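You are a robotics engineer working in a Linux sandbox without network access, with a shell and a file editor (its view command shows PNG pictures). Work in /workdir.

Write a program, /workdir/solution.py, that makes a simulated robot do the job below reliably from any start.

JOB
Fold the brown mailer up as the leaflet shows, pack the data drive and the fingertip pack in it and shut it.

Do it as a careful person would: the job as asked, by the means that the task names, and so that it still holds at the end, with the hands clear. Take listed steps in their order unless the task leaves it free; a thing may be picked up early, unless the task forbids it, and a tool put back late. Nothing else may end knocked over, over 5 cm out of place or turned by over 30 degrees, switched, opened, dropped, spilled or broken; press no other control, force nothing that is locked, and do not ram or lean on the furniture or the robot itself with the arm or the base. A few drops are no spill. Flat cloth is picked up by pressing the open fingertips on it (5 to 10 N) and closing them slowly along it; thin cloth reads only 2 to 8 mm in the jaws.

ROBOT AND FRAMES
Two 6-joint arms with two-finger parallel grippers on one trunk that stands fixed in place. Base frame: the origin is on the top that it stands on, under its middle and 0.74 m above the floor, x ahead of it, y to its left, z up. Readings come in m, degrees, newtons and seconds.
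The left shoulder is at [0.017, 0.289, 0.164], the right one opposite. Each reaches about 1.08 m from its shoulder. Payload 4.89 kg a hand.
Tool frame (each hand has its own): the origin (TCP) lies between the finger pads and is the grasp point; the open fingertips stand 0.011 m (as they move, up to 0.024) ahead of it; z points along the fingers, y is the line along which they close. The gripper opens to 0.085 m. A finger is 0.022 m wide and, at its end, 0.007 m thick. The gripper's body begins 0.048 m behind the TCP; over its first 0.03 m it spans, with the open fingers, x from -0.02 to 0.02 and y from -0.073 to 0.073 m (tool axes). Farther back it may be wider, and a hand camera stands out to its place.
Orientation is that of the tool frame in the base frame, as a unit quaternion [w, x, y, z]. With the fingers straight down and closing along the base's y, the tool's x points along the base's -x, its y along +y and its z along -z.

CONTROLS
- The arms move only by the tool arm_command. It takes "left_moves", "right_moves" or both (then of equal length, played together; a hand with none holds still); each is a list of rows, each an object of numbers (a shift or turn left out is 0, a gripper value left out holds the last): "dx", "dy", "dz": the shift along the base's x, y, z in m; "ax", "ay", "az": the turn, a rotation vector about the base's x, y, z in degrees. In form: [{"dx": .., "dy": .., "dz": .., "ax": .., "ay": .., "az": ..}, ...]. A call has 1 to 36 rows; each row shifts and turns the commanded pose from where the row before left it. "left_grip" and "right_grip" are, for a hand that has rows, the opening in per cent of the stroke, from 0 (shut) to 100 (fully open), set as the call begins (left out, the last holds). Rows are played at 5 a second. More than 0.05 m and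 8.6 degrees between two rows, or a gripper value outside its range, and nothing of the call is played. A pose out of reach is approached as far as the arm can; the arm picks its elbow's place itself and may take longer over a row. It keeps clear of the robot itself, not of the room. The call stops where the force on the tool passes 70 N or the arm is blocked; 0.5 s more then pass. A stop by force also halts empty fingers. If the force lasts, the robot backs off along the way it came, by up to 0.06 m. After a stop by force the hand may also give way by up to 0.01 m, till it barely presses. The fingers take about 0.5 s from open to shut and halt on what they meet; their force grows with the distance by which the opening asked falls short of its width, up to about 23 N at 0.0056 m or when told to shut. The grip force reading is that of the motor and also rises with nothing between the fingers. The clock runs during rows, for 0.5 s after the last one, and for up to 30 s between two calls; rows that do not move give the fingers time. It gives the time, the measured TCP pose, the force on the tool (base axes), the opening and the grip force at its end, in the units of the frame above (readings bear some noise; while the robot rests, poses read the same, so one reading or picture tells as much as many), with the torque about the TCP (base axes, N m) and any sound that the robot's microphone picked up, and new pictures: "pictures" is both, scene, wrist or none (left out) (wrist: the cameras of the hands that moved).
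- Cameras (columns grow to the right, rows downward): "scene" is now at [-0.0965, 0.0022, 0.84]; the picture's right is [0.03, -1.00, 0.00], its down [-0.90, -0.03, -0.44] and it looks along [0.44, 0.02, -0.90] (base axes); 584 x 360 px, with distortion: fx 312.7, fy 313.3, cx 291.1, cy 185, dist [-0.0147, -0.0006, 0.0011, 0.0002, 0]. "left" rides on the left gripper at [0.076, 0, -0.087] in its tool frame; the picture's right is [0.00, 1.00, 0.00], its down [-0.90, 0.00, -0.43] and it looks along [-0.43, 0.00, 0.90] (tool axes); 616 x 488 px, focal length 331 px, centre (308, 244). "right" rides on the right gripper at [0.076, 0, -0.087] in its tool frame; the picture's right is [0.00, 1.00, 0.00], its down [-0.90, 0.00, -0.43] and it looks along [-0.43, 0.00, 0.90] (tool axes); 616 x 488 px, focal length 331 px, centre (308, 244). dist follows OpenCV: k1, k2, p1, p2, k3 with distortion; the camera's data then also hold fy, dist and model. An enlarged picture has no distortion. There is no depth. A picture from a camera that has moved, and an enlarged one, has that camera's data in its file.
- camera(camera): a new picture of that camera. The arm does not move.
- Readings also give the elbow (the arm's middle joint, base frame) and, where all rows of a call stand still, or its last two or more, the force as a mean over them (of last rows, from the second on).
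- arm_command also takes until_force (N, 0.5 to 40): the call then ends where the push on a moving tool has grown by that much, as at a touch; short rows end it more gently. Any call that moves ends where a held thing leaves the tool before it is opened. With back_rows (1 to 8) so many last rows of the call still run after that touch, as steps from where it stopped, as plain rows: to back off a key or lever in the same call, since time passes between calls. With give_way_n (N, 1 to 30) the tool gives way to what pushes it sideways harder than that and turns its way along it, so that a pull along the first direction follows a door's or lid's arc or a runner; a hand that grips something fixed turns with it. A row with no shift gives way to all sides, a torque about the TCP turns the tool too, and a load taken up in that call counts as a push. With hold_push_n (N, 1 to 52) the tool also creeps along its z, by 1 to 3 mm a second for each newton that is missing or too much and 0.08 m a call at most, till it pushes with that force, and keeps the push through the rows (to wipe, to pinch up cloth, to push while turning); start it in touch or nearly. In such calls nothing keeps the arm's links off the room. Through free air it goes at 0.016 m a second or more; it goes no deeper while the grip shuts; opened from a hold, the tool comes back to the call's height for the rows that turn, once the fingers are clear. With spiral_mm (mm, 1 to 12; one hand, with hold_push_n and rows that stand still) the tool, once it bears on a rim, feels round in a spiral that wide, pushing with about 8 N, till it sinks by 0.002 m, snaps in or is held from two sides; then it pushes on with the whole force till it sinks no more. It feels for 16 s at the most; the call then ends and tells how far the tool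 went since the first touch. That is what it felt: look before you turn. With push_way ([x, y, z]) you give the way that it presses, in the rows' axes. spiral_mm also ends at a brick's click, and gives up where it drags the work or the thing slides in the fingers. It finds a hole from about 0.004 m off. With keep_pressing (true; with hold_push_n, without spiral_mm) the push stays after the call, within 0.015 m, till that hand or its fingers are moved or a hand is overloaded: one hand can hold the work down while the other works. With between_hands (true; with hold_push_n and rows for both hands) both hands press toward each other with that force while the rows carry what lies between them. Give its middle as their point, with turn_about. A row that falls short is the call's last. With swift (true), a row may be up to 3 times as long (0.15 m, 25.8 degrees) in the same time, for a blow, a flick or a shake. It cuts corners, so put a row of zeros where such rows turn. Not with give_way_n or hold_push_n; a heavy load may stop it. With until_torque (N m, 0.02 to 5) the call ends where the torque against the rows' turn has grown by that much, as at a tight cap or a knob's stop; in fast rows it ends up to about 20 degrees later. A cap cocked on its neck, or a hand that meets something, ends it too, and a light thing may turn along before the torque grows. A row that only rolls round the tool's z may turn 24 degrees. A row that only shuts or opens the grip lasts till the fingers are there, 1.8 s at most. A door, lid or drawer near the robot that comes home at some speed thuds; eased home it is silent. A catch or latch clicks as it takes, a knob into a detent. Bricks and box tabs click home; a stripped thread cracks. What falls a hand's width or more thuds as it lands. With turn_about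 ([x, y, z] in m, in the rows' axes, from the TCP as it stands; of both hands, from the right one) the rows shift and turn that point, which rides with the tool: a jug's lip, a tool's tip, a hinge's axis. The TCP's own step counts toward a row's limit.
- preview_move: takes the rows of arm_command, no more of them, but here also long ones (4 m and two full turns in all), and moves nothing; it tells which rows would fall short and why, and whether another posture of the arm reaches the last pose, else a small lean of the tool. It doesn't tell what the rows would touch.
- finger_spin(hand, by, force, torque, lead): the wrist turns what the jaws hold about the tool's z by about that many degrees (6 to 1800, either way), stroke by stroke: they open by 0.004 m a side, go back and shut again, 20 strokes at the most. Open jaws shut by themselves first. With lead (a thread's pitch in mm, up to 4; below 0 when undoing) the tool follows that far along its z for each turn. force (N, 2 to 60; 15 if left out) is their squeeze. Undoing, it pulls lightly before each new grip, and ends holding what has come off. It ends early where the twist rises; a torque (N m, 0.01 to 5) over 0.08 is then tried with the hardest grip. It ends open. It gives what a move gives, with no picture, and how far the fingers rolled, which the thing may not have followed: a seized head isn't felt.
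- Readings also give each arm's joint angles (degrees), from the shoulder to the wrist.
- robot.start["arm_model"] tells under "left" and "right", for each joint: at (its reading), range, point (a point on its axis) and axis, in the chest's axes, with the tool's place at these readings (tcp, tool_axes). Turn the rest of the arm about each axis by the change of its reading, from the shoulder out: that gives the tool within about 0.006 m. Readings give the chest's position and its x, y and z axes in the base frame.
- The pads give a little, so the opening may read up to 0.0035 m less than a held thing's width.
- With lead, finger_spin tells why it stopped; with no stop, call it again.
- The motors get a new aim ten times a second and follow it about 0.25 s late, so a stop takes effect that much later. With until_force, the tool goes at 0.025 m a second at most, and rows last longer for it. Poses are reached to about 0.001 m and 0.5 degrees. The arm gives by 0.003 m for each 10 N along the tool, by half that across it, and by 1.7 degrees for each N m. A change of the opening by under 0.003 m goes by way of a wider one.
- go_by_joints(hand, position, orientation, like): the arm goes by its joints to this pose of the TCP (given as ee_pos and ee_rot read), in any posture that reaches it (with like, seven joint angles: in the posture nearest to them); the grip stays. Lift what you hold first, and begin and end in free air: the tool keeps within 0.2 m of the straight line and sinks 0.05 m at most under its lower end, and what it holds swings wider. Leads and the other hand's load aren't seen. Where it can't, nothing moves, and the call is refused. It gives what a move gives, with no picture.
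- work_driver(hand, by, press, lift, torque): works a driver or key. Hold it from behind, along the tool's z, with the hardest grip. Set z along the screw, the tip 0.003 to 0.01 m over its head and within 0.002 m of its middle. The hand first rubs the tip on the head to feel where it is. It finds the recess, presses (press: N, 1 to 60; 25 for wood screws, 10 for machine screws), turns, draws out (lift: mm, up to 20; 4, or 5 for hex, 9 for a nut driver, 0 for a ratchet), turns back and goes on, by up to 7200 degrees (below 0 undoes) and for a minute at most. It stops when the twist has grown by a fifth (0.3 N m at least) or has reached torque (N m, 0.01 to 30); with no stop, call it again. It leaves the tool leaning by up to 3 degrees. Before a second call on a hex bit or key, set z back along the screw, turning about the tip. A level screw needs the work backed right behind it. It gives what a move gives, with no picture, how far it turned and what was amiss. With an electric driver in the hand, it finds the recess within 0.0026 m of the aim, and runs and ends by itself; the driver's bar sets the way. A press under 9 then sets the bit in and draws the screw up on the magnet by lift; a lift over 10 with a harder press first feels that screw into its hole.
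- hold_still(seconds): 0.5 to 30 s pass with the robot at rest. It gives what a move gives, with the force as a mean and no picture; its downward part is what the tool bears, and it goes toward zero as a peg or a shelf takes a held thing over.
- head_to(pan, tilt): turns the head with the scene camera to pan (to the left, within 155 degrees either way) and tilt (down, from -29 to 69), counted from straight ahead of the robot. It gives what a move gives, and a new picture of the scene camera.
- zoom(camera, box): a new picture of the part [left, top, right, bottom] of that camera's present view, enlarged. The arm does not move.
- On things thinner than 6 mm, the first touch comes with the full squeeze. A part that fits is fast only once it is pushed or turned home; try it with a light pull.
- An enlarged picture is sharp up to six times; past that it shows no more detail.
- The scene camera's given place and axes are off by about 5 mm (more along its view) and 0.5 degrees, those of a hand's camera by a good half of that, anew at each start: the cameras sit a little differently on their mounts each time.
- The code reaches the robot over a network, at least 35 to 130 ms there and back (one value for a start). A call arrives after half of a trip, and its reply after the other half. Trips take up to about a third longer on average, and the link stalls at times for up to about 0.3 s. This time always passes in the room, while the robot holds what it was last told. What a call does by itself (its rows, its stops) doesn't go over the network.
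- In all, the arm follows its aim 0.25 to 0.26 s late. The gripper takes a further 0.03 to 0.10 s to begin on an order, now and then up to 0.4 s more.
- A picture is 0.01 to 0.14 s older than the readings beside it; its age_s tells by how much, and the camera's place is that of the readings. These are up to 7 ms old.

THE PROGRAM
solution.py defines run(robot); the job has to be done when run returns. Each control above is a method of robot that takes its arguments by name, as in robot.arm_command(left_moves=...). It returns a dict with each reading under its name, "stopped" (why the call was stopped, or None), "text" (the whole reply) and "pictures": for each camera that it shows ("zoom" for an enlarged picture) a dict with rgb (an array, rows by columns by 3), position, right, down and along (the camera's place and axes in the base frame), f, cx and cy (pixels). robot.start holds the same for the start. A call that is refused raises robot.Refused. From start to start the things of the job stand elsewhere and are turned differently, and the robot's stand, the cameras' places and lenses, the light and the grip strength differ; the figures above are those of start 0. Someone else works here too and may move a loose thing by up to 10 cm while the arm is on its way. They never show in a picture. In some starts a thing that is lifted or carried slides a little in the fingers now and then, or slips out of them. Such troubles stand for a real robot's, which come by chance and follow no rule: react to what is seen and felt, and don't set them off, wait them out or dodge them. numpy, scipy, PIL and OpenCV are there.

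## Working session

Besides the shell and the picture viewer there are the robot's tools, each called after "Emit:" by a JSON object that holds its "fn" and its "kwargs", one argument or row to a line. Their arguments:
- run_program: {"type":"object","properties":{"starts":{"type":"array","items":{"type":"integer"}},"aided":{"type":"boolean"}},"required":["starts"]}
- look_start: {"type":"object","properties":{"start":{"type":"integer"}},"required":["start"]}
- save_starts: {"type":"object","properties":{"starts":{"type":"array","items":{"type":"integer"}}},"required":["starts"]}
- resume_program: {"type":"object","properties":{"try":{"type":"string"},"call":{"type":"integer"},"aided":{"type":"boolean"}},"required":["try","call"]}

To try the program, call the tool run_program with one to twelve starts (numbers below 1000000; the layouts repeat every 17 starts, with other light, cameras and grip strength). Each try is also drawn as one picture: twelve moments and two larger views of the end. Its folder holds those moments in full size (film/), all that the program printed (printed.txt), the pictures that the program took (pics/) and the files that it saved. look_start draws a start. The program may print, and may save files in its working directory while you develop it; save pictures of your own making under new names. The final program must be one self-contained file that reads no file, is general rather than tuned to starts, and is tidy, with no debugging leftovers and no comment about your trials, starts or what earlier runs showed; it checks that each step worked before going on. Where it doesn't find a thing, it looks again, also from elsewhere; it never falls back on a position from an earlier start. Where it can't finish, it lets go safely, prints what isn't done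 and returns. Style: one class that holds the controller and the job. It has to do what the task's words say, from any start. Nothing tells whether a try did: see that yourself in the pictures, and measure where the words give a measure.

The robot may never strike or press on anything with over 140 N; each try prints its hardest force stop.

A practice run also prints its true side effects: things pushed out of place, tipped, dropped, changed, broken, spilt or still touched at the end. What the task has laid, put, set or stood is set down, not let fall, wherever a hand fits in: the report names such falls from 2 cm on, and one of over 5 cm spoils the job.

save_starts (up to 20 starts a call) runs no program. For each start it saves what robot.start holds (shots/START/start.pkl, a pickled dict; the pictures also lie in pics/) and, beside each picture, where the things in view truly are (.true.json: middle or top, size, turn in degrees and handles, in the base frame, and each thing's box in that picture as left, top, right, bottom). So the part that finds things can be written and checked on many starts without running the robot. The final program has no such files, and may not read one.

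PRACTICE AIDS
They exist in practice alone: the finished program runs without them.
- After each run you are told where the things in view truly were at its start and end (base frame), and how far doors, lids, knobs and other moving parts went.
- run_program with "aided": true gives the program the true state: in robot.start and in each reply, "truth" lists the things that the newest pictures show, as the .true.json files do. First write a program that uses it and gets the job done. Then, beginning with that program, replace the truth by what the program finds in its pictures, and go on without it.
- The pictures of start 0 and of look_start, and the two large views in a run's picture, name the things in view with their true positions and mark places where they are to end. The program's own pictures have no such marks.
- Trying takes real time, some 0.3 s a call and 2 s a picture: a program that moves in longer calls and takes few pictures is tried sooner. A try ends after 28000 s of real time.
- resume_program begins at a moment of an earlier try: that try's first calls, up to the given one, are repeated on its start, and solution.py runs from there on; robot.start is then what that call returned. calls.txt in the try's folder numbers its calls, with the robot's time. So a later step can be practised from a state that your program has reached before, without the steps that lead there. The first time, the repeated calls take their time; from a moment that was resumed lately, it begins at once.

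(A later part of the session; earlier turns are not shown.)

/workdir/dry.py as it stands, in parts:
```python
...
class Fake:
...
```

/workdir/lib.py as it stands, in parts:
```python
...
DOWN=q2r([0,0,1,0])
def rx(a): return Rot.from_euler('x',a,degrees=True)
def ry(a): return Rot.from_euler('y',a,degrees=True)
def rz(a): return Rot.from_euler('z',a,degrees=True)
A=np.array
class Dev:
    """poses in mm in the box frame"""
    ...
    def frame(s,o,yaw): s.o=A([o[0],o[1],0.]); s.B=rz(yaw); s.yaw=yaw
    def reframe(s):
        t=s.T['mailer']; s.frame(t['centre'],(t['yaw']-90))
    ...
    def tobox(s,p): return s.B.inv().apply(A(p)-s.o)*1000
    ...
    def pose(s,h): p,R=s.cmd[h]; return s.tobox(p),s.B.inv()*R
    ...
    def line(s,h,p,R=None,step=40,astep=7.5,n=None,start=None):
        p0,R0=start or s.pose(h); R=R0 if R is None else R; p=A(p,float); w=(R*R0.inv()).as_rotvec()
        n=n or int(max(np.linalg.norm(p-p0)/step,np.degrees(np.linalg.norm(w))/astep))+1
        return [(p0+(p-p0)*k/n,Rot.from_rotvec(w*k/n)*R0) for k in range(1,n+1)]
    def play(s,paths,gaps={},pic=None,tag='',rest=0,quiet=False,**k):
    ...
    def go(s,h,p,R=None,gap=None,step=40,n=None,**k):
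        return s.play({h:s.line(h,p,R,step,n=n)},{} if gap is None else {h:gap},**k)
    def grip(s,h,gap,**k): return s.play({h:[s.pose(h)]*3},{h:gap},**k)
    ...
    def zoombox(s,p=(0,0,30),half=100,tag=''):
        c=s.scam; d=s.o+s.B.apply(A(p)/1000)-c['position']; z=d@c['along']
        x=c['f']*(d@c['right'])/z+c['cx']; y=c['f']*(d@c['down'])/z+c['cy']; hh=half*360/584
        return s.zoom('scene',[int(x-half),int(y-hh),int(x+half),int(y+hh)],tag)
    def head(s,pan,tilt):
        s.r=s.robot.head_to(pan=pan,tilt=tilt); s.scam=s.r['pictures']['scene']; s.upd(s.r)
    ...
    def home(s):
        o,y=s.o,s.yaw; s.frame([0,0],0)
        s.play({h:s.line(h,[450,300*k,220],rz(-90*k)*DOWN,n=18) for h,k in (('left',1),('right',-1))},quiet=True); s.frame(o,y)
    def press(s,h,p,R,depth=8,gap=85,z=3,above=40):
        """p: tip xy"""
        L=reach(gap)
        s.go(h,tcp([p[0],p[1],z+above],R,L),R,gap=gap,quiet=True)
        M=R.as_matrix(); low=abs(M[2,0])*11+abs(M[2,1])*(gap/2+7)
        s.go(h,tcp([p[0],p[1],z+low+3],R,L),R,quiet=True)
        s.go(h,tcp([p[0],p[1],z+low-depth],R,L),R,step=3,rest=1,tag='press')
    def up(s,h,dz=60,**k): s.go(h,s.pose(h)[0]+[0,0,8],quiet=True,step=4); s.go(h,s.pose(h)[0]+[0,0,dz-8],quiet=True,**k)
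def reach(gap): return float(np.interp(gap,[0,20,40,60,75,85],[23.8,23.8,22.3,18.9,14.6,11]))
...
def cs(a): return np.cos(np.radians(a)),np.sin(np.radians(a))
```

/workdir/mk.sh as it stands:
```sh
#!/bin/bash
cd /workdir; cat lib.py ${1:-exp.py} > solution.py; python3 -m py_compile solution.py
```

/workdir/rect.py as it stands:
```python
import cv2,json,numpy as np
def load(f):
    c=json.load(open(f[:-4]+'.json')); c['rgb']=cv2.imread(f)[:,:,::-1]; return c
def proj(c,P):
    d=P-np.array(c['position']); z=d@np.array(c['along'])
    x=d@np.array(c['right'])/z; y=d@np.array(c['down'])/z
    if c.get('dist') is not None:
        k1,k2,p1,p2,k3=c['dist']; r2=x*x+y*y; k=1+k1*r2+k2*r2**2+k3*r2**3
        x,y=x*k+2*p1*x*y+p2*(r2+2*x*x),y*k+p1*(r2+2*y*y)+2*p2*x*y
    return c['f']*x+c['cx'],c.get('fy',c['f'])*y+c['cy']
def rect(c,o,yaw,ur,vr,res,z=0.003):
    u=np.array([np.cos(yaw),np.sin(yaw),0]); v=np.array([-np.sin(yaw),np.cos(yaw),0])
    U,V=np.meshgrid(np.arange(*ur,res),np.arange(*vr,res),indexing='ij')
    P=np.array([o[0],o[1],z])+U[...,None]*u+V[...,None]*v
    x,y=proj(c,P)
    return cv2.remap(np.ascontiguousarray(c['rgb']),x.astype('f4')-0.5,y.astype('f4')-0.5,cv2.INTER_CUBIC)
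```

```bash
cd /workdir
cat > edge.py <<'EOF'
from rect import *
E={}
for i in range(17):
    c=load(f'shots/{i}/pics/000_scene.png')
    r=rect(c,[0,0],0,(0.25,0.55),(-0.4,0.45),1/1000,z=0).astype(float).min(2)
    g=np.percentile(r[:-6]-r[6:],75,axis=1); E[i]=round(0.253+np.argmax(g)/1000,3)
print(E)
EOF
python3 edge.py
cat >> lib.py <<'EOF'
def lean(f=0,o=0,yaw=90,k=-1):
    """k=+1 left hand, -1 right; f forward lean, o outward lean; yaw 90 camera outward, 180 camera front"""
    return ry(f)*rx(-k*o)*rz(-k*yaw)*DOWN
HAND={1:'left',-1:'right'}
EOF
cat > exp.py <<'EOF'
E=0.335
def drag(d):
    H=lean(0,0,180,1)
    d.go('left',[0,0,100],lean(0,0,150,1),quiet=True)
    for i in range(3):
        d.press('left',[0,0],H,15)
        p=d.pose('left')[0]
        d.frame([E-0.045,0],0)
        d.go('left',p,H,step=12,rest=1,tag='drag')
        d.up('left',40); d.zoombox()
        t=d.T['mailer']
        if abs(t['yaw']-90)<1.5 and np.hypot(t['centre'][0]-d.o[0],t['centre'][1])<0.006: break
        d.reframe()
    d.reframe()
def run(robot):
    d=Dev(robot); d.head(0,63); d.home()
    drag(d)
    d.up('left',100)
    d.go('left',[-110,60,100],lean(0,20,90,1),quiet=True,gap=0)
    def front(th,v=-50): c,s=cs(th); return A([66.5+54.5*c,v,1.5+54.5*s]),lean(90-th)
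    def base(th,v=-50): c,s=cs(th); return A([-66.5+187.5*c,v,1.5+187.5*s]),lean(90-th)
    d.go('right',[200,-100,120],lean(45),gap=30,quiet=True)
    d.go('right',[175,-50,1.5],lean(90),quiet=True)
    d.go('right',*front(0),step=15,rest=1,tag='in')
    d.grip('right',0,tag='pinch',pic='wrist')
    d.press('left',[-105,60],lean(0,20,90,1),7,gap=0)
    for a0,a1 in ((0,45),(45,88)):
        d.play({'right':[base(a) for a in np.linspace(a0,a1,16)[1:]]},rest=1,tag=f'base{a1}'); d.zoombox()
    d.play({'right':[base(a) for a in np.linspace(88,60,8)[1:]]},rest=1,tag='back')
    d.up('left',30); d.go('left',[-110,260,200],lean(0,0,90,1),quiet=True)
    d.play({'right':[(base(a)[0]+[60*min(1,(60-a)/6),0,0],base(a)[1]) for a in np.linspace(60,0,25)[1:]]},rest=1,tag='down'); d.zoombox()
    d.go('right',*front(0),step=10,tag='home'); d.zoombox()
    d.play({'right':[front(a) for a in np.linspace(0,118,25)[1:]]},rest=1,tag='front'); d.zoombox()
    d.play({'right':[front(a) for a in np.linspace(118,90,8)[1:]]},rest=1,tag='90')
    d.grip('right',30,quiet=True); d.up('right',80); d.go('right',[130,-200,180],quiet=True); d.zoombox()
EOF
./mk.sh; python3 dry.py 11
```

```text
{0: np.float64(0.44), 1: np.float64(0.445), 2: np.float64(0.438), 3: np.float64(0.335), 4: np.float64(0.439), 5: np.float64(0.389), 6: np.float64(0.386), 7: np.float64(0.394), 8: np.float64(0.38), 9: np.float64(0.446), 10: np.float64(0.388), 11: np.float64(0.338), 12: np.float64(0.43), 13: np.float64(0.396), 14: np.float64(0.389), 15: np.float64(0.433), 16: np.float64(0.379)}
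start 11 calls 54 bad 15call 29 line [23] ['right floor grip', 'right floor w2'] {'left': array([ 73.,  79., 100.]), 'right': array([332., -83.,   2.])}
call 30 line [24] ['right floor w2'] {'left': array([ 73.,  79., 100.]), 'right': array([279., -73.,   2.])}
call 31 line [25] ['right floor w2'] {'left': array([ 73.,  79., 100.]), 'right': array([279., -73.,   2.])}
call 32 line [26] ['left elbow', 'right floor w2'] {'left': array([80., 86., 65.]), 'right': array([279., -73.,   2.])}
call 33 line [26] ['left elbow', "left own ('up', 'w2')", 'right floor w2'] {'left': array([80., 86., 32.]), 'right': array([279., -73.,   2.])}
call 34 line [26] ['left elbow', "left own ('up', 'w2')", 'right floor w2'] {'left': array([80., 86., 22.]), 'right': array([279., -73.,   2.])}
call 35 line [28] ['left elbow', "left own ('up', 'w2')", 'right floor w2', 'right floor grip'] {'left': array([80., 86., 22.]), 'right': array([225., -63., 134.])}
call 37 line [28] ['left elbow', "left own ('up', 'w2')"] {'left': array([80., 86., 22.]), 'right': array([102., -39., 189.])}
call 39 line [29] ['left elbow', "left own ('up', 'w2')"] {'left': array([80., 86., 22.]), 'right': array([187., -55., 164.])}
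call 40 line [30] ['left elbow', "left own ('up', 'w2')"] {'left': array([80., 86., 30.]), 'right': array([187., -55., 164.])}
call 41 line [30] ['left elbow'] {'left': array([80., 86., 52.]), 'right': array([187., -55., 164.])}
call 42 line [30] ['left elbow', "left own ('sh', 'knuck')"] {'left': array([112., 275., 200.]), 'right': array([187., -55., 164.])}
call 43 line [31] ['right floor grip', 'right floor w2'] {'left': array([112., 275., 200.]), 'right': array([338., -85.,   1.])}
call 45 line [32] ['right floor w2'] {'left': array([112., 275., 200.]), 'right': array([279., -73.,   1.])}
call 47 line [33] ['right floor grip'] {'left': array([112., 275., 200.]), 'right': array([201., -58.,  50.])}
```

```bash
cd /workdir; ls; cat lib.py; cat exp.py
```

```text
__pycache__
arm.py
dry.py
edge.py
exp.py
fitprev.py
last.sh
lib.py
mk.sh
mont.py
pics
rect.py
runs
shots
solution.py
start0
tmp
import json, numpy as np
from scipy.spatial.transform import Rotation as Rot
np.set_printoptions(precision=1, suppress=True, linewidth=200)
def q2r(q): return Rot.from_quat([q[1],q[2],q[3],q[0]])
DOWN=q2r([0,0,1,0])
def rx(a): return Rot.from_euler('x',a,degrees=True)
def ry(a): return Rot.from_euler('y',a,degrees=True)
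def rz(a): return Rot.from_euler('z',a,degrees=True)
A=np.array
class Dev:
    """poses in mm in the box frame"""
    def __init__(s,robot,o=None,yaw=None):
        s.robot=robot; s.r=robot.start; s.cmd={}; s.gap={}
        for h in ('left','right'): s.sync(h); s.gap[h]=s.r[h+'_finger_gap']*1000
        s.T={}; s.upd(s.r)
        if o is not None: s.frame(o,yaw)
        else: s.reframe()
    def frame(s,o,yaw): s.o=A([o[0],o[1],0.]); s.B=rz(yaw); s.yaw=yaw
    def reframe(s):
        t=s.T['mailer']; s.frame(t['centre'],(t['yaw']-90))
    def upd(s,r):
        tr=r.get('truth') or []
        if isinstance(tr,dict): tr=tr['things']
        s.seen={}
        for t in tr:
            n=t['name'].replace('brown mailer ','').replace('brown ','')
            s.T[n]=t; s.seen[n]=t
    def show(s,tag=''):
        o=[]
        for n,t in sorted(s.seen.items()):
            sh=''.join(w[0] for w in n.split()).upper() if ' ' in n else n
            if 'now' in t:
                if abs(t['now'])>0.9: o.append(f"{sh}={t['now']:.0f}")
            elif n=='mailer': o.append(f"[box {s.tobox(t['centre'])} yaw {t['yaw']-90-s.yaw:.0f} tilt {t['tilt']}]")
        print('   T',tag,' '.join(o))
    def tobox(s,p): return s.B.inv().apply(A(p)-s.o)*1000
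    def sync(s,h): s.cmd[h]=(A(s.r[h+'_ee_pos']),q2r(s.r[h+'_ee_rot']))
    def pose(s,h): p,R=s.cmd[h]; return s.tobox(p),s.B.inv()*R
    def rows(s,h,path):
        p,R=s.cmd[h]; rows=[]
        for (q,Q) in path:
            q=s.o+s.B.apply(A(q,float)/1000); Q=s.B*Q
            d=q-p; a=np.degrees((Q*R.inv()).as_rotvec())
            rows.append(dict(dx=d[0],dy=d[1],dz=d[2],ax=a[0],ay=a[1],az=a[2])); p,R=q,Q
        return rows,(p,R)
    def line(s,h,p,R=None,step=40,astep=7.5,n=None,start=None):
        p0,R0=start or s.pose(h); R=R0 if R is None else R; p=A(p,float); w=(R*R0.inv()).as_rotvec()
        n=n or int(max(np.linalg.norm(p-p0)/step,np.degrees(np.linalg.norm(w))/astep))+1
        return [(p0+(p-p0)*k/n,Rot.from_rotvec(w*k/n)*R0) for k in range(1,n+1)]
    def play(s,paths,gaps={},pic=None,tag='',rest=0,quiet=False,**k):
        n=max(len(p) for p in paths.values())+rest
        paths={h:list(p)+[p[-1]]*(n-len(p)) for h,p in paths.items()}
        for i in range(0,n,36):
            kw=dict(k); ends={}
            for h,p in paths.items():
                kw[h+'_moves'],ends[h]=s.rows(h,p[i:i+36])
                if h in gaps and i==0: kw[h+'_grip']=min(100,gaps[h]/0.85); s.gap[h]=gaps[h]
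            if pic and i+36>=n: kw['pictures']=pic
            s.r=s.robot.arm_command(**kw); s.cmd.update(ends)
            if s.r['stopped'] or 'out of reach' in s.r['text'] or any(np.linalg.norm(s.cmd[h][0]-s.r[h+'_ee_pos'])>0.025 for h in paths):
                for h in paths: s.sync(h)
                break
        bad='out of reach' in s.r['text'] or (s.r['stopped'] and 'as was asked' not in s.r['stopped'])
        if not quiet or bad or 'click' in s.r['text']: s.log(tag,paths)
        if 'out of reach' in s.r['text']: raise SystemExit
        if pic: s.upd(s.r); s.show()
        return s.r
    def log(s,tag,hands=('left','right')):
        o=f"{s.r['time']:.0f}s {tag}:"
        for h in hands:
            p=s.tobox(s.r[h+'_ee_pos']); e=p-s.pose(h)[0]
            ae=np.degrees((q2r(s.r[h+'_ee_rot'])*s.cmd[h][1].inv()).magnitude())
            o+=f" {h[0].upper()}{p}"+(f" err{e}" if np.abs(e).max()>0.8 else '')+(f" aerr{ae:.1f}" if ae>1 else '')+f" F{s.B.inv().apply(s.r[h+'_force'])} g{s.r[h+'_finger_gap']*1000:.1f}"
        std=('time','left_','right_','chest','head pan','left joints allow','right joints allow')
        ex=[l for l in s.r['text'].split('\n') if l and not l.startswith(std)]
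        print(o,' | '.join(ex).replace('out of reach, approached as far as the arm can','OOR').replace('the force on the tool changed by as much as was asked','TOUCH').replace("; the commanded pose now lies on the row's line, as far along as the tool got",'')[:300])
    def go(s,h,p,R=None,gap=None,step=40,n=None,**k):
        return s.play({h:s.line(h,p,R,step,n=n)},{} if gap is None else {h:gap},**k)
    def grip(s,h,gap,**k): return s.play({h:[s.pose(h)]*3},{h:gap},**k)
    def look(s,cam='scene',tag=''):
        r=s.robot.camera(camera=cam); s.upd(r); s.show(tag); return r
    def zoom(s,cam,box,tag=''):
        r=s.robot.zoom(camera=cam,box=box); s.upd(r); s.show(tag); return r
    def zoombox(s,p=(0,0,30),half=100,tag=''):
        c=s.scam; d=s.o+s.B.apply(A(p)/1000)-c['position']; z=d@c['along']
        x=c['f']*(d@c['right'])/z+c['cx']; y=c['f']*(d@c['down'])/z+c['cy']; hh=half*360/584
        return s.zoom('scene',[int(x-half),int(y-hh),int(x+half),int(y+hh)],tag)
    def head(s,pan,tilt):
        s.r=s.robot.head_to(pan=pan,tilt=tilt); s.scam=s.r['pictures']['scene']; s.upd(s.r)
    def F(s,h,t=1.5):
        s.r=s.robot.hold_still(seconds=t); return s.B.inv().apply(s.r[h+'_force'])
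    def home(s):
        o,y=s.o,s.yaw; s.frame([0,0],0)
        s.play({h:s.line(h,[450,300*k,220],rz(-90*k)*DOWN,n=18) for h,k in (('left',1),('right',-1))},quiet=True); s.frame(o,y)
    def press(s,h,p,R,depth=8,gap=85,z=3,above=40):
        """p: tip xy"""
        L=reach(gap)
        s.go(h,tcp([p[0],p[1],z+above],R,L),R,gap=gap,quiet=True)
        M=R.as_matrix(); low=abs(M[2,0])*11+abs(M[2,1])*(gap/2+7)
        s.go(h,tcp([p[0],p[1],z+low+3],R,L),R,quiet=True)
        s.go(h,tcp([p[0],p[1],z+low-depth],R,L),R,step=3,rest=1,tag='press')
    def up(s,h,dz=60,**k): s.go(h,s.pose(h)[0]+[0,0,8],quiet=True,step=4); s.go(h,s.pose(h)[0]+[0,0,dz-8],quiet=True,**k)
def reach(gap): return float(np.interp(gap,[0,20,40,60,75,85],[23.8,23.8,22.3,18.9,14.6,11]))
def tcp(tip,R,L=23.8): return A(tip,float)-R.apply([0,0,L])
def cs(a): return np.cos(np.radians(a)),np.sin(np.radians(a))
def lean(f=0,o=0,yaw=90,k=-1):
    """k=+1 left hand, -1 right; f forward lean, o outward lean; yaw 90 camera outward, 180 camera front"""
    return ry(f)*rx(-k*o)*rz(-k*yaw)*DOWN
HAND={1:'left',-1:'right'}
E=0.335
def drag(d):
    H=lean(0,0,180,1)
    d.go('left',[0,0,100],lean(0,0,150,1),quiet=True)
    for i in range(3):
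        d.press('left',[0,0],H,15)
        p=d.pose('left')[0]
        d.frame([E-0.045,0],0)
        d.go('left',p,H,step=12,rest=1,tag='drag')
        d.up('left',40); d.zoombox()
        t=d.T['mailer']
        if abs(t['yaw']-90)<1.5 and np.hypot(t['centre'][0]-d.o[0],t['centre'][1])<0.006: break
        d.reframe()
    d.reframe()
def run(robot):
    d=Dev(robot); d.head(0,63); d.home()
    drag(d)
    d.up('left',100)
    d.go('left',[-110,60,100],lean(0,20,90,1),quiet=True,gap=0)
    def front(th,v=-50): c,s=cs(th); return A([66.5+54.5*c,v,1.5+54.5*s]),lean(90-th)
    def base(th,v=-50): c,s=cs(th); return A([-66.5+187.5*c,v,1.5+187.5*s]),lean(90-th)
    d.go('right',[200,-100,120],lean(45),gap=30,quiet=True)
    d.go('right',[175,-50,1.5],lean(90),quiet=True)
    d.go('right',*front(0),step=15,rest=1,tag='in')
    d.grip('right',0,tag='pinch',pic='wrist')
    d.press('left',[-105,60],lean(0,20,90,1),7,gap=0)
    for a0,a1 in ((0,45),(45,88)):
        d.play({'right':[base(a) for a in np.linspace(a0,a1,16)[1:]]},rest=1,tag=f'base{a1}'); d.zoombox()
    d.play({'right':[base(a) for a in np.linspace(88,60,8)[1:]]},rest=1,tag='back')
    d.up('left',30); d.go('left',[-110,260,200],lean(0,0,90,1),quiet=True)
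    d.play({'right':[(base(a)[0]+[60*min(1,(60-a)/6),0,0],base(a)[1]) for a in np.linspace(60,0,25)[1:]]},rest=1,tag='down'); d.zoombox()
    d.go('right',*front(0),step=10,tag='home'); d.zoombox()
    d.play({'right':[front(a) for a in np.linspace(0,118,25)[1:]]},rest=1,tag='front'); d.zoombox()
    d.play({'right':[front(a) for a in np.linspace(118,90,8)[1:]]},rest=1,tag='90')
    d.grip('right',30,quiet=True); d.up('right',80); d.go('right',[130,-200,180],quiet=True); d.zoombox()
```

```bash
cd /workdir; cat arm.py dry.py mont.py mk.sh last.sh; nproc; free -g
```

```text
import numpy as np
from scipy.spatial.transform import Rotation as Rot
A=np.array; Z=A([0,0,1.])
def ik(h,p,R):
    """p in m (base), R Rot -> dict of points, q"""
    s=1 if h=='left' else -1
    M=R.as_matrix(); t=M[:,2]; S=A([0.06,0.42*s,0.164]); W3=A(p)-0.242*t
    d=W3-S; r=np.hypot(d[0],d[1])
    if r<0.135: return None
    psi=np.arctan2(d[1],d[0])+s*np.arcsin(0.134/r)
    f=A([np.cos(psi),np.sin(psi),0]); n=-s*A([-np.sin(psi),np.cos(psi),0])
    c6=n@t; q6=np.arccos(np.clip(c6,-1,1)); dd=(t-n*c6)/max(np.sin(q6),1e-6)
    phi=np.arctan2(-dd@f,-dd[2]); c=f*np.cos(phi)-Z*np.sin(phi)
    W2=W3-0.1*c; W1=W2-0.134*n; e=W1-S; L=np.linalg.norm(e)
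    cc=(L*L-0.425**2-0.392**2)/(2*0.425*0.392)
    if abs(cc)>1: return None
    q4=np.arccos(cc); q2=np.arctan2(e@f,e[2])-np.arctan2(0.392*np.sin(q4),0.425+0.392*np.cos(q4))
    a=f*np.sin(q2)+Z*np.cos(q2); E=S+0.425*a; b=(W1-E)/0.392
    x=M[:,0]; q7=np.arctan2(np.cross(-c,x)@t,-c@x)*(-s)
    q=np.degrees([-s*psi,q2,q4,q2+q4-phi,q6,q7])
    P=A(p)
    caps={'base':(S-0.1*Z,S+0.02*Z,0.06),'sh':(S+0.038*n,S+0.158*n,0.06),'up':(S+0.138*n,S+0.138*n+0.4*a,0.05),
      'el':(E+0.027*n,E+0.147*n,0.055),'fore':(E+0.007*n+0.01*b,W1+0.007*n,0.038),
      'w1':(W1-0.013*n,W1+0.127*n,0.04),'w2':(W2-0.01*c,W2+0.11*c,0.04),'w3':(W3-0.02*t,W3+0.06*t,0.04),
      'grip':(W3+0.08*t,P-0.085*t,0.04),'knuck':(P-0.065*t-0.05*M[:,1],P-0.065*t+0.05*M[:,1],0.02),
      'cam':(P+0.076*x-0.095*t,P+0.065*x-0.115*t,0.025),'fing':(P-0.04*t,P+0.012*t,0.012)}
    return q,caps
def segd(p1,q1,p2,q2):
    d1=q1-p1;d2=q2-p2;r=p1-p2;a=d1@d1;e=d2@d2;f=d2@r;c=d1@r;b=d1@d2;den=a*e-b*b
    s=np.clip((b*f-c*e)/den,0,1) if den>1e-12 else 0
    t=(b*s+f)/e
    if t<0: t=0;s=np.clip(-c/a,0,1)
    elif t>1: t=1;s=np.clip((b-c)/a,0,1)
    return np.linalg.norm(p1+d1*s-p2-d2*t)
def cd(a,b): return segd(a[0],a[1],b[0],b[1])-a[2]-b[2]
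def between(c1,c2): return min((cd(a,b),n,m) for n,a in c1.items() for m,b in c2.items())
def own(c): return min((cd(c[n],c[m]),n,m) for n in ('base','sh','up') for m in ('w1','w2','w3','grip','knuck','cam','fing'))
def ownfore(c): return min((cd(c[n],c['fore']),n) for n in ('grip','knuck','cam'))
MAST=(A([0,0,0.]),A([0,0,0.8]),0.0)
def mast(c): return min((cd(a,MAST),n) for n,a in c.items())
def floor(c): return min((min(a[0][2],a[1][2])-a[2],n) for n,a in c.items() if n not in('base','fing','knuck'))
if __name__=='__main__':
    def q2r(q): return Rot.from_quat([q[1],q[2],q[3],q[0]])
    print(ik('right',[0.1506,0.1988,0.2],q2r([0.764,-0.003,-0.645,-0.001]))[0])
    print(ik('left',[0.5482,0.1196,0.2974],q2r([0,0,1,0]))[0])
    print(ik('right',[0.3,0.1698,0.2505],q2r([-0.215,-0.001,0.977,-0.002]))[0])
"""kinematic dry run of solution.py: python3 dry.py START"""
import sys,pickle,json,runpy,io,contextlib
from arm import *
def q2r(q): return Rot.from_quat([q[1],q[2],q[3],q[0]])
def problems(P):
    out=[];C={}
    for h in P:
        r=ik(h,*P[h])
        if r is None: out.append(f'{h} unreachable'); continue
        q,c=r; C[h]=c
        if q[2]>157: out.append(f'{h} elbow')
        if abs(q[5])>172: out.append(f'{h} q7')
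        if not 8<q[4]<168: out.append(f'{h} q6')
        if not -64<q[3]<271: out.append(f'{h} q5')
        o=own(c)
        if o[0]<0.03 and o[2]!='fing' and (o[0]<0.015 or o[2]!='cam'): out.append(f'{h} own {o[1:]}')
        if mast(c)[0]<0.04: out.append(f'{h} mast {mast(c)[1]}')
        f=floor(c)
        if f[0]<0.0: out.append(f'{h} floor {f[1]}')
    if len(C)==2:
        G=('grip','knuck','cam','fing')
        for n,a in C['left'].items():
            for m,b in C['right'].items():
                if cd(a,b)<(0.003 if n in G and m in G else 0.025): out.append(f'arms {n}/{m}')
    return out
class Fake:
    Refused=Exception
    def __init__(s,i):
        s.start=pickle.load(open(f'shots/{i}/start.pkl','rb')); s.start['truth']=json.load(open(f'shots/{i}/pics/000_scene.true.json'))['things']
        s.P={h:(A(s.start[h+'_ee_pos']),q2r(s.start[h+'_ee_rot'])) for h in('left','right')}; s.n=0; s.bad=0
    def rep(s):
        r=dict(s.start); r['text']=''; r['truth']=[]
        for h,(p,R) in s.P.items():
            q=R.as_quat(); r[h+'_ee_pos']=p; r[h+'_ee_rot']=[q[3],*q[:3]]
        return r
    def arm_command(s,**k):
        s.n+=1; seen=[]
        for i in range(max(len(k.get(h+'_moves',[])) for h in s.P)):
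            for h in s.P:
                if h+'_moves' in k:
                    w=k[h+'_moves'][i]; p,R=s.P[h]; d=A([w.get(a,0) for a in('dx','dy','dz')]); a=A([w.get(a,0) for a in('ax','ay','az')])
                    if np.linalg.norm(d)>0.05 or np.linalg.norm(a)>8.6: seen.append('ROW TOO LONG')
                    s.P[h]=(p+d,Rot.from_rotvec(np.radians(a))*R)
            seen+=[x for x in problems(s.P) if x not in seen]
        if seen:
            import traceback
            ln=[f.lineno-NLIB for f in traceback.extract_stack() if f.filename.endswith('solution.py') and f.lineno>NLIB]
            print('call',s.n,'line',ln,seen,{h:(s.P[h][0]*1000).round() for h in s.P},file=sys.stderr); s.bad+=1
        return s.rep()
    def __getattr__(s,n):
        def f(**k): s.n+=1; return s.rep()
        return f
if __name__=='__main__':
    NLIB=len(open('lib.py').readlines())
    for i in sys.argv[1:]:
        f=Fake(int(i))
        with contextlib.redirect_stdout(io.StringIO()): runpy.run_path('solution.py')['run'](f)
        print('start',i,'calls',f.n,'bad',f.bad)
import cv2,sys,numpy as np,os
def mont(fs,out,cols=3,w=None):
    ims=[cv2.imread(f) for f in fs]
    w=w or ims[0].shape[1]
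    ims=[cv2.resize(i,(w,int(i.shape[0]*w/i.shape[1])),interpolation=cv2.INTER_AREA) for i in ims]
    h=max(i.shape[0] for i in ims)
    o=[]
    for f,i in zip(fs,ims):
        c=np.zeros((h,w,3),np.uint8); c[:i.shape[0]]=i
        cv2.putText(c,os.path.basename(f)[:-4],(3,14),0,0.5,(0,255,255),1); o.append(c)
    while len(o)%cols: o.append(o[0]*0)
    cv2.imwrite(out,np.vstack([np.hstack(o[r:r+cols]) for r in range(0,len(o),cols)]))
if __name__=='__main__':
    mont(sys.argv[3:],'tmp/a.png',int(sys.argv[1]),int(sys.argv[2]))
#!/bin/bash
cd /workdir; cat lib.py ${1:-exp.py} > solution.py; python3 -m py_compile solution.py
#!/bin/bash
ls -d /workdir/runs/* | tail -1
2
               total        used        free      shared  buff/cache   available
Mem:               3           0           3           0           0           3
Swap:              0           0           0
```

View /workdir/start0/pics/000_scene.png

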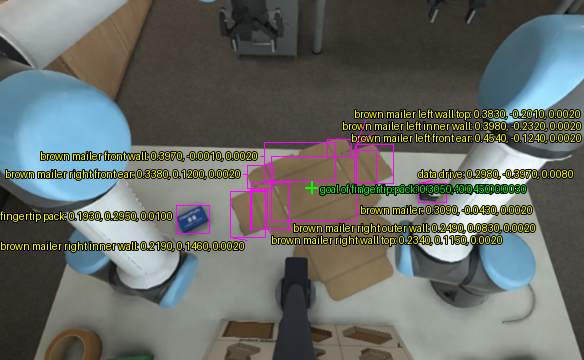

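```bash
cd /workdir; ls pics runs; cat shots/11/pics/000_scene.true.json | head -c 5000
```

```text
pics:

runs:
002_start4
003_start4
004_start4
005_start0
006_start0
007_start0
008_start11
009_start10
010_start10
011_start0
012_start9
013_start1
{"time_s": 0.0, "things": [{"name": "brown mailer", "centre": [0.17, -0.001, 0.002], "size": [0.216, 0.133, 0.003], "yaw": 79.0, "tilt": 0, "foot_top_z": [0.0, 0.003], "box": [228, 164, 305, 211]}, {"name": "data drive", "centre": [0.241, -0.348, 0.008], "size": [0.088, 0.052, 0.016], "yaw": 160.0, "tilt": 0, "foot_top_z": [0.0, 0.016], "box": [364, 126, 383, 155]}, {"name": "brown mailer inside", "top": [0.166, 0.0, 0.003], "size": [0.172, 0.106], "yaw": 79.0}, {"name": "fingertip pack", "centre": [0.04, 0.245, 0.01], "size": [0.075, 0.048, 0.02], "yaw": 109.0, "tilt": 0, "foot_top_z": [0.0, 0.02], "box": [169, 235, 203, 266]}]}
```

```bash
cd /workdir; python3 - <<'E'
import re
s=open('arm.py').read()
s=s.replace("def floor(c): return min((min(a[0][2],a[1][2])-a[2],n) for n,a in c.items() if n not in('base','fing','knuck'))",
"""EDGE=[0.45]
def floor(c):
    best=(1,'')
    for n,a in c.items():
        if n in('base','fing','knuck'): continue
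        for t in np.linspace(0,1,5):
            p=a[0]+(a[1]-a[0])*t
            d=(p[2] if p[0]<EDGE[0] else np.hypot(p[0]-EDGE[0],max(p[2],0)))-a[2]
            best=min(best,(d,n))
    return best""")
open('arm.py','w').write(s)
s=open('dry.py').read()
s=s.replace("f=Fake(int(i))","f=Fake(int(i)); EDGE[0]=[.44,.445,.438,.335,.439,.389,.386,.394,.38,.446,.388,.338,.43,.396,.389,.433,.379][int(i)%17]")
s=s.replace("    Refused=Exception\n","    Refused=Exception\n    dry=True\n")
open('dry.py','w').write(s)
s=open('lib.py').read()
s=s.replace("""    def reframe(s):
""","""    def reframe(s):
        if 'dry' in type(s.robot).__dict__ and hasattr(s,'o'): return
""")
open('lib.py','w').write(s)
E
./mk.sh; python3 dry.py 11
```

```text
start 11 calls 54 bad 0
```

Emit:
{"fn": "run_program", "kwargs": {
  "starts": [11],
  "aided": true
}}

```text
start 11: the program ran to its end; ended at 50 s after 33 calls; force stops 4, the hardest at 96 N; side effects: none; picture: runs/014_start11/film.png
truly, at the start (base frame, m): brown mailer middle [0.17, -0.001, 0.002], turned 79.0 degrees; data drive middle [0.241, -0.348, 0.008], turned 160.0 degrees; brown mailer inside top [0.166, 0.0, 0.003], turned 79.0 degrees; fingertip pack middle [0.04, 0.245, 0.01], turned 109.0 degrees
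truly, at the end (base frame, m): brown mailer middle [0.175, -0.002, 0.002], turned 79.0 degrees; brown mailer inside top [0.171, -0.002, 0.003], turned 79.0 degrees; fingertip pack middle [0.04, 0.245, 0.01], turned 109.0 degrees; brown mailer right back ear middle [0.106, 0.148, 0.002], turned to 0.0 degrees (shut 90.0, open 0.0); brown mailer front wall middle [0.271, -0.021, 0.002], turned to 0.4 degrees (shut 90.0, open 0.0); brown mailer back wall middle [0.078, 0.016, 0.002], turned to 0.1 degrees (shut 90.0, open 0.0); brown mailer left front ear middle [0.244, -0.153, 0.002], turned to 0.3 degrees (shut 90.0, open 0.0); brown mailer right lid wing middle [0.005, 0.154, 0.002], turned to -0.0 degrees (shut 90.0, open 0.0); brown mailer lid middle [-0.016, 0.035, 0.002], turned to -0.1 degrees (shut 90.0, open 0.0); brown mailer right outer wall middle [0.202, 0.135, 0.002], turned to 0.4 degrees (shut 90.0, open 0.0); brown mailer right wall top middle [0.208, 0.169, 0.002], turned to -0.1 degrees (shut 90.0, open 0.0); brown mailer right inner wall middle [0.215, 0.203, 0.002], turned to -0.1 degrees (shut 90.0, open 0.0); brown mailer left outer wall middle [0.148, -0.14, 0.002], turned to 0.2 degrees (shut 90.0, open 0.0); brown mailer right front ear middle [0.296, 0.111, 0.002], turned to -0.0 degrees (shut 90.0, open 0.0); brown mailer tuck flap middle [-0.107, 0.053, 0.002], turned to 0.0 degrees (shut 90.0, open 0.0); brown mailer left wall top middle [0.141, -0.174, 0.002], turned to -0.0 degrees (shut 90.0, open 0.0)
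truly, parts that move: brown mailer right front ear turns from 90 (shut) to 0 (open) degrees: -0 at the start, -0 to -0 on the way, -0 at the end; brown mailer right inner wall turns from 90 (shut) to 0 (open) degrees: 0 at the start, -0.1 to 0 on the way, -0.1 at the end; brown mailer left front ear turns from 90 (shut) to 0 (open) degrees: -0 at the start, -0 to 0.3 on the way, 0.3 at the end; brown mailer right wall top turns from 90 (shut) to 0 (open) degrees: 0 at the start, -0.1 to 0 on the way, -0.1 at the end; brown mailer right outer wall turns from 90 (shut) to 0 (open) degrees: 0 at the start, 0 to 0.5 on the way, 0.4 at the end; brown mailer left inner wall turns from 90 (shut) to 0 (open) degrees: 0 at the start, 0 to 0 on the way, -0 at the end; brown mailer front wall turns from 90 (shut) to 0 (open) degrees: 0 at the start, 0 to 0.4 on the way, 0.4 at the end; brown mailer left wall top turns from 90 (shut) to 0 (open) degrees: 0 at the start, 0 to 0 on the way, -0 at the end
13s press: L[-1.   0.6 12.9] err[-1.   0.6 13.9] F[-7.6  8.5 42.7] g85.5 
14s drag: L[-119.9   -0.9   13.8] F[-1.4 -0.7  5.8] g85.5 stops so far: 1, the hardest at 70 N | stopped in row 2 (left hand): the force on the tool passed its limit at 70 N (the readings are from after the stop); the commanded pose is now the measured one
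   T  [box [-119.   -1.    2.] yaw -11 tilt 0]
20s press: L[-1.  -0.1 12.9] err[-1.  -0.1 13.9] F[-10.5   6.7  41.2] g86.0 stops so far: 1, the hardest at 70 N
21s drag: L[-116.8   -1.6   13.6] F[ 0.1 -1.1  4.3] g85.7 stops so far: 2, the hardest at 70 N | stopped in row 2 (left hand): the force on the tool passed its limit at 70 N (the readings are from after the stop); the commanded pose is now the measured one
   T  [box [-116.   -3.    2.] yaw -11 tilt 0]
28s press: L[ 0.2 -0.8 12.9] err[ 0.2 -0.8 13.9] F[-6.9  5.1 41.6] g85.9 stops so far: 2, the hardest at 70 N
28s drag: L[-114.4   -3.7   13.9] F[0.5 0.5 2.9] g85.2 stops so far: 3, the hardest at 70 N | stopped in row 2 (left hand): the force on the tool passed its limit at 70 N (the readings are from after the stop); the commanded pose is now the measured one
   T  [box [-115.   -2.    2.] yaw -11 tilt 0]
42s in: R[163.7 -49.   -0.1] F[ 3.3  1.5 -0.7] g35.4 stops so far: 4, the hardest at 96 N | stopped in row 5 (right hand): the force on the tool passed its limit at 96 N (the readings are from after the stop); the commanded pose is now the measured one
48s pinch: R[164.  -48.7  -0.9] err[ 0.4  0.3 -0.8] F[ 6.2 -0.   0.5] g35.4 stops so far: 4, the hardest at 96 N
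   T  [box [0. 0. 2.] yaw 0 tilt 0]
50s : L[-106.1   68.2   47.1] F[ 0.4  0.6 -0.1] g0.2 left hand OOR: row 1 (row 1: the arm would meet the robot's body; short by 0.014 m and 0.0 degrees) | stops so far: 4, the hardest at 96 N
```

```bash
cd /workdir
cat >> lib.py <<'E'
def corners(R,gap=0):
    L=reach(gap); return R.apply([[a*11,b*(gap/2+7),L] for a in(1,-1) for b in (1,-1)])
def ontable(xy,R,z=0,gap=0):
    """tcp so that the tip's middle is over xy and its lowest corner at z"""
    c=corners(R,gap); m=c.mean(0); return A([xy[0]-m[0],xy[1]-m[1],z-c[:,2].min()])
E
cat > exp.py <<'E'
E=0.335
def cage(d,sl,X,Y=0):
    S={1:sl,-1:-sl}; R={k:lean(14,-8,90,k) if S[k]<0 else lean(0,0,90,k) for k in S}
    def P(k,c,z): return ontable([S[k]*(68+7+c),k*(167.2+11+c)],R[k],z)
    def both(c,z,step=40,**kw):
        n=max(len(d.line(HAND[k],P(k,c,z),R[k],step)) for k in S)
        d.play({HAND[k]:d.line(HAND[k],P(k,c,z),R[k],n=n) for k in S},{h:0 for h in HAND.values()},**kw)
    both(12,80,quiet=True); both(12,6,quiet=True); both(12,-1.5,3,rest=1,tag='table'); both(1.5,-1.5,4,rest=1,tag='cage')
    t=d.tobox([X,Y,0]); a=-d.yaw; n=int(np.linalg.norm(t)/10+abs(a)/3)+2
    d.play({HAND[k]:[(t*f+rz(a*f).apply(P(k,1.5,-1.5)),rz(a*f)*R[k]) for f in np.linspace(0,1,n)[1:]] for k in S},rest=1,tag='move')
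    d.frame([X,Y],0)
    both(6,2,quiet=True); both(10,100,quiet=True); d.zoombox(); d.reframe()
def run(robot):
    d=Dev(robot); d.head(0,63); d.home()
    cage(d,-1,E-0.045)
    d.go('left',[-110,60,100],lean(0,20,90,1),quiet=True,gap=0)
    def front(th,v=-50): c,s=cs(th); return A([66.5+54.5*c,v,1.5+54.5*s]),lean(90-th)
    def base(th,v=-50): c,s=cs(th); return A([-66.5+187.5*c,v,1.5+187.5*s]),lean(90-th)
    d.go('right',[200,-100,120],lean(45),gap=30,quiet=True)
    d.go('right',[175,-50,1.5],lean(90),quiet=True)
    d.go('right',*front(0),step=15,rest=1,tag='in')
    d.grip('right',0,tag='pinch',pic='wrist')
    d.press('left',[-105,60],lean(0,20,90,1),7,gap=0)
    for a0,a1 in ((0,45),(45,88)):
        d.play({'right':[base(a) for a in np.linspace(a0,a1,16)[1:]]},rest=1,tag=f'base{a1}'); d.zoombox()
    d.play({'right':[base(a) for a in np.linspace(88,60,8)[1:]]},rest=1,tag='back')
    d.up('left',30); d.go('left',[-110,260,200],lean(0,0,90,1),quiet=True)
    d.play({'right':[(base(a)[0]+[60*min(1,(60-a)/6),0,0],base(a)[1]) for a in np.linspace(60,0,25)[1:]]},rest=1,tag='down'); d.zoombox()
    d.go('right',*front(0),step=10,tag='home'); d.zoombox()
    d.play({'right':[front(a) for a in np.linspace(0,118,25)[1:]]},rest=1,tag='front'); d.zoombox()
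    d.play({'right':[front(a) for a in np.linspace(118,90,8)[1:]]},rest=1,tag='90')
    d.grip('right',30,quiet=True); d.up('right',80); d.go('right',[130,-200,180],quiet=True); d.zoombox()
E
./mk.sh; python3 dry.py 11
```

```text
start 11 calls 38 bad 1call 5 line [15, 8, 7] ['right elbow'] {'left': array([126., 198.,  25.]), 'right': array([ 219., -204.,   22.])}
```

```bash
cd /workdir; sed -i 's/lean(14,-8,90,k) if S\[k\]<0 else lean(0,0,90,k)/lean(14,-8,90,k) if S[k]<0 else lean(3,-10,90,k)/' exp.py; ./mk.sh; python3 dry.py 11
```

```text
start 11 calls 38 bad 0
```

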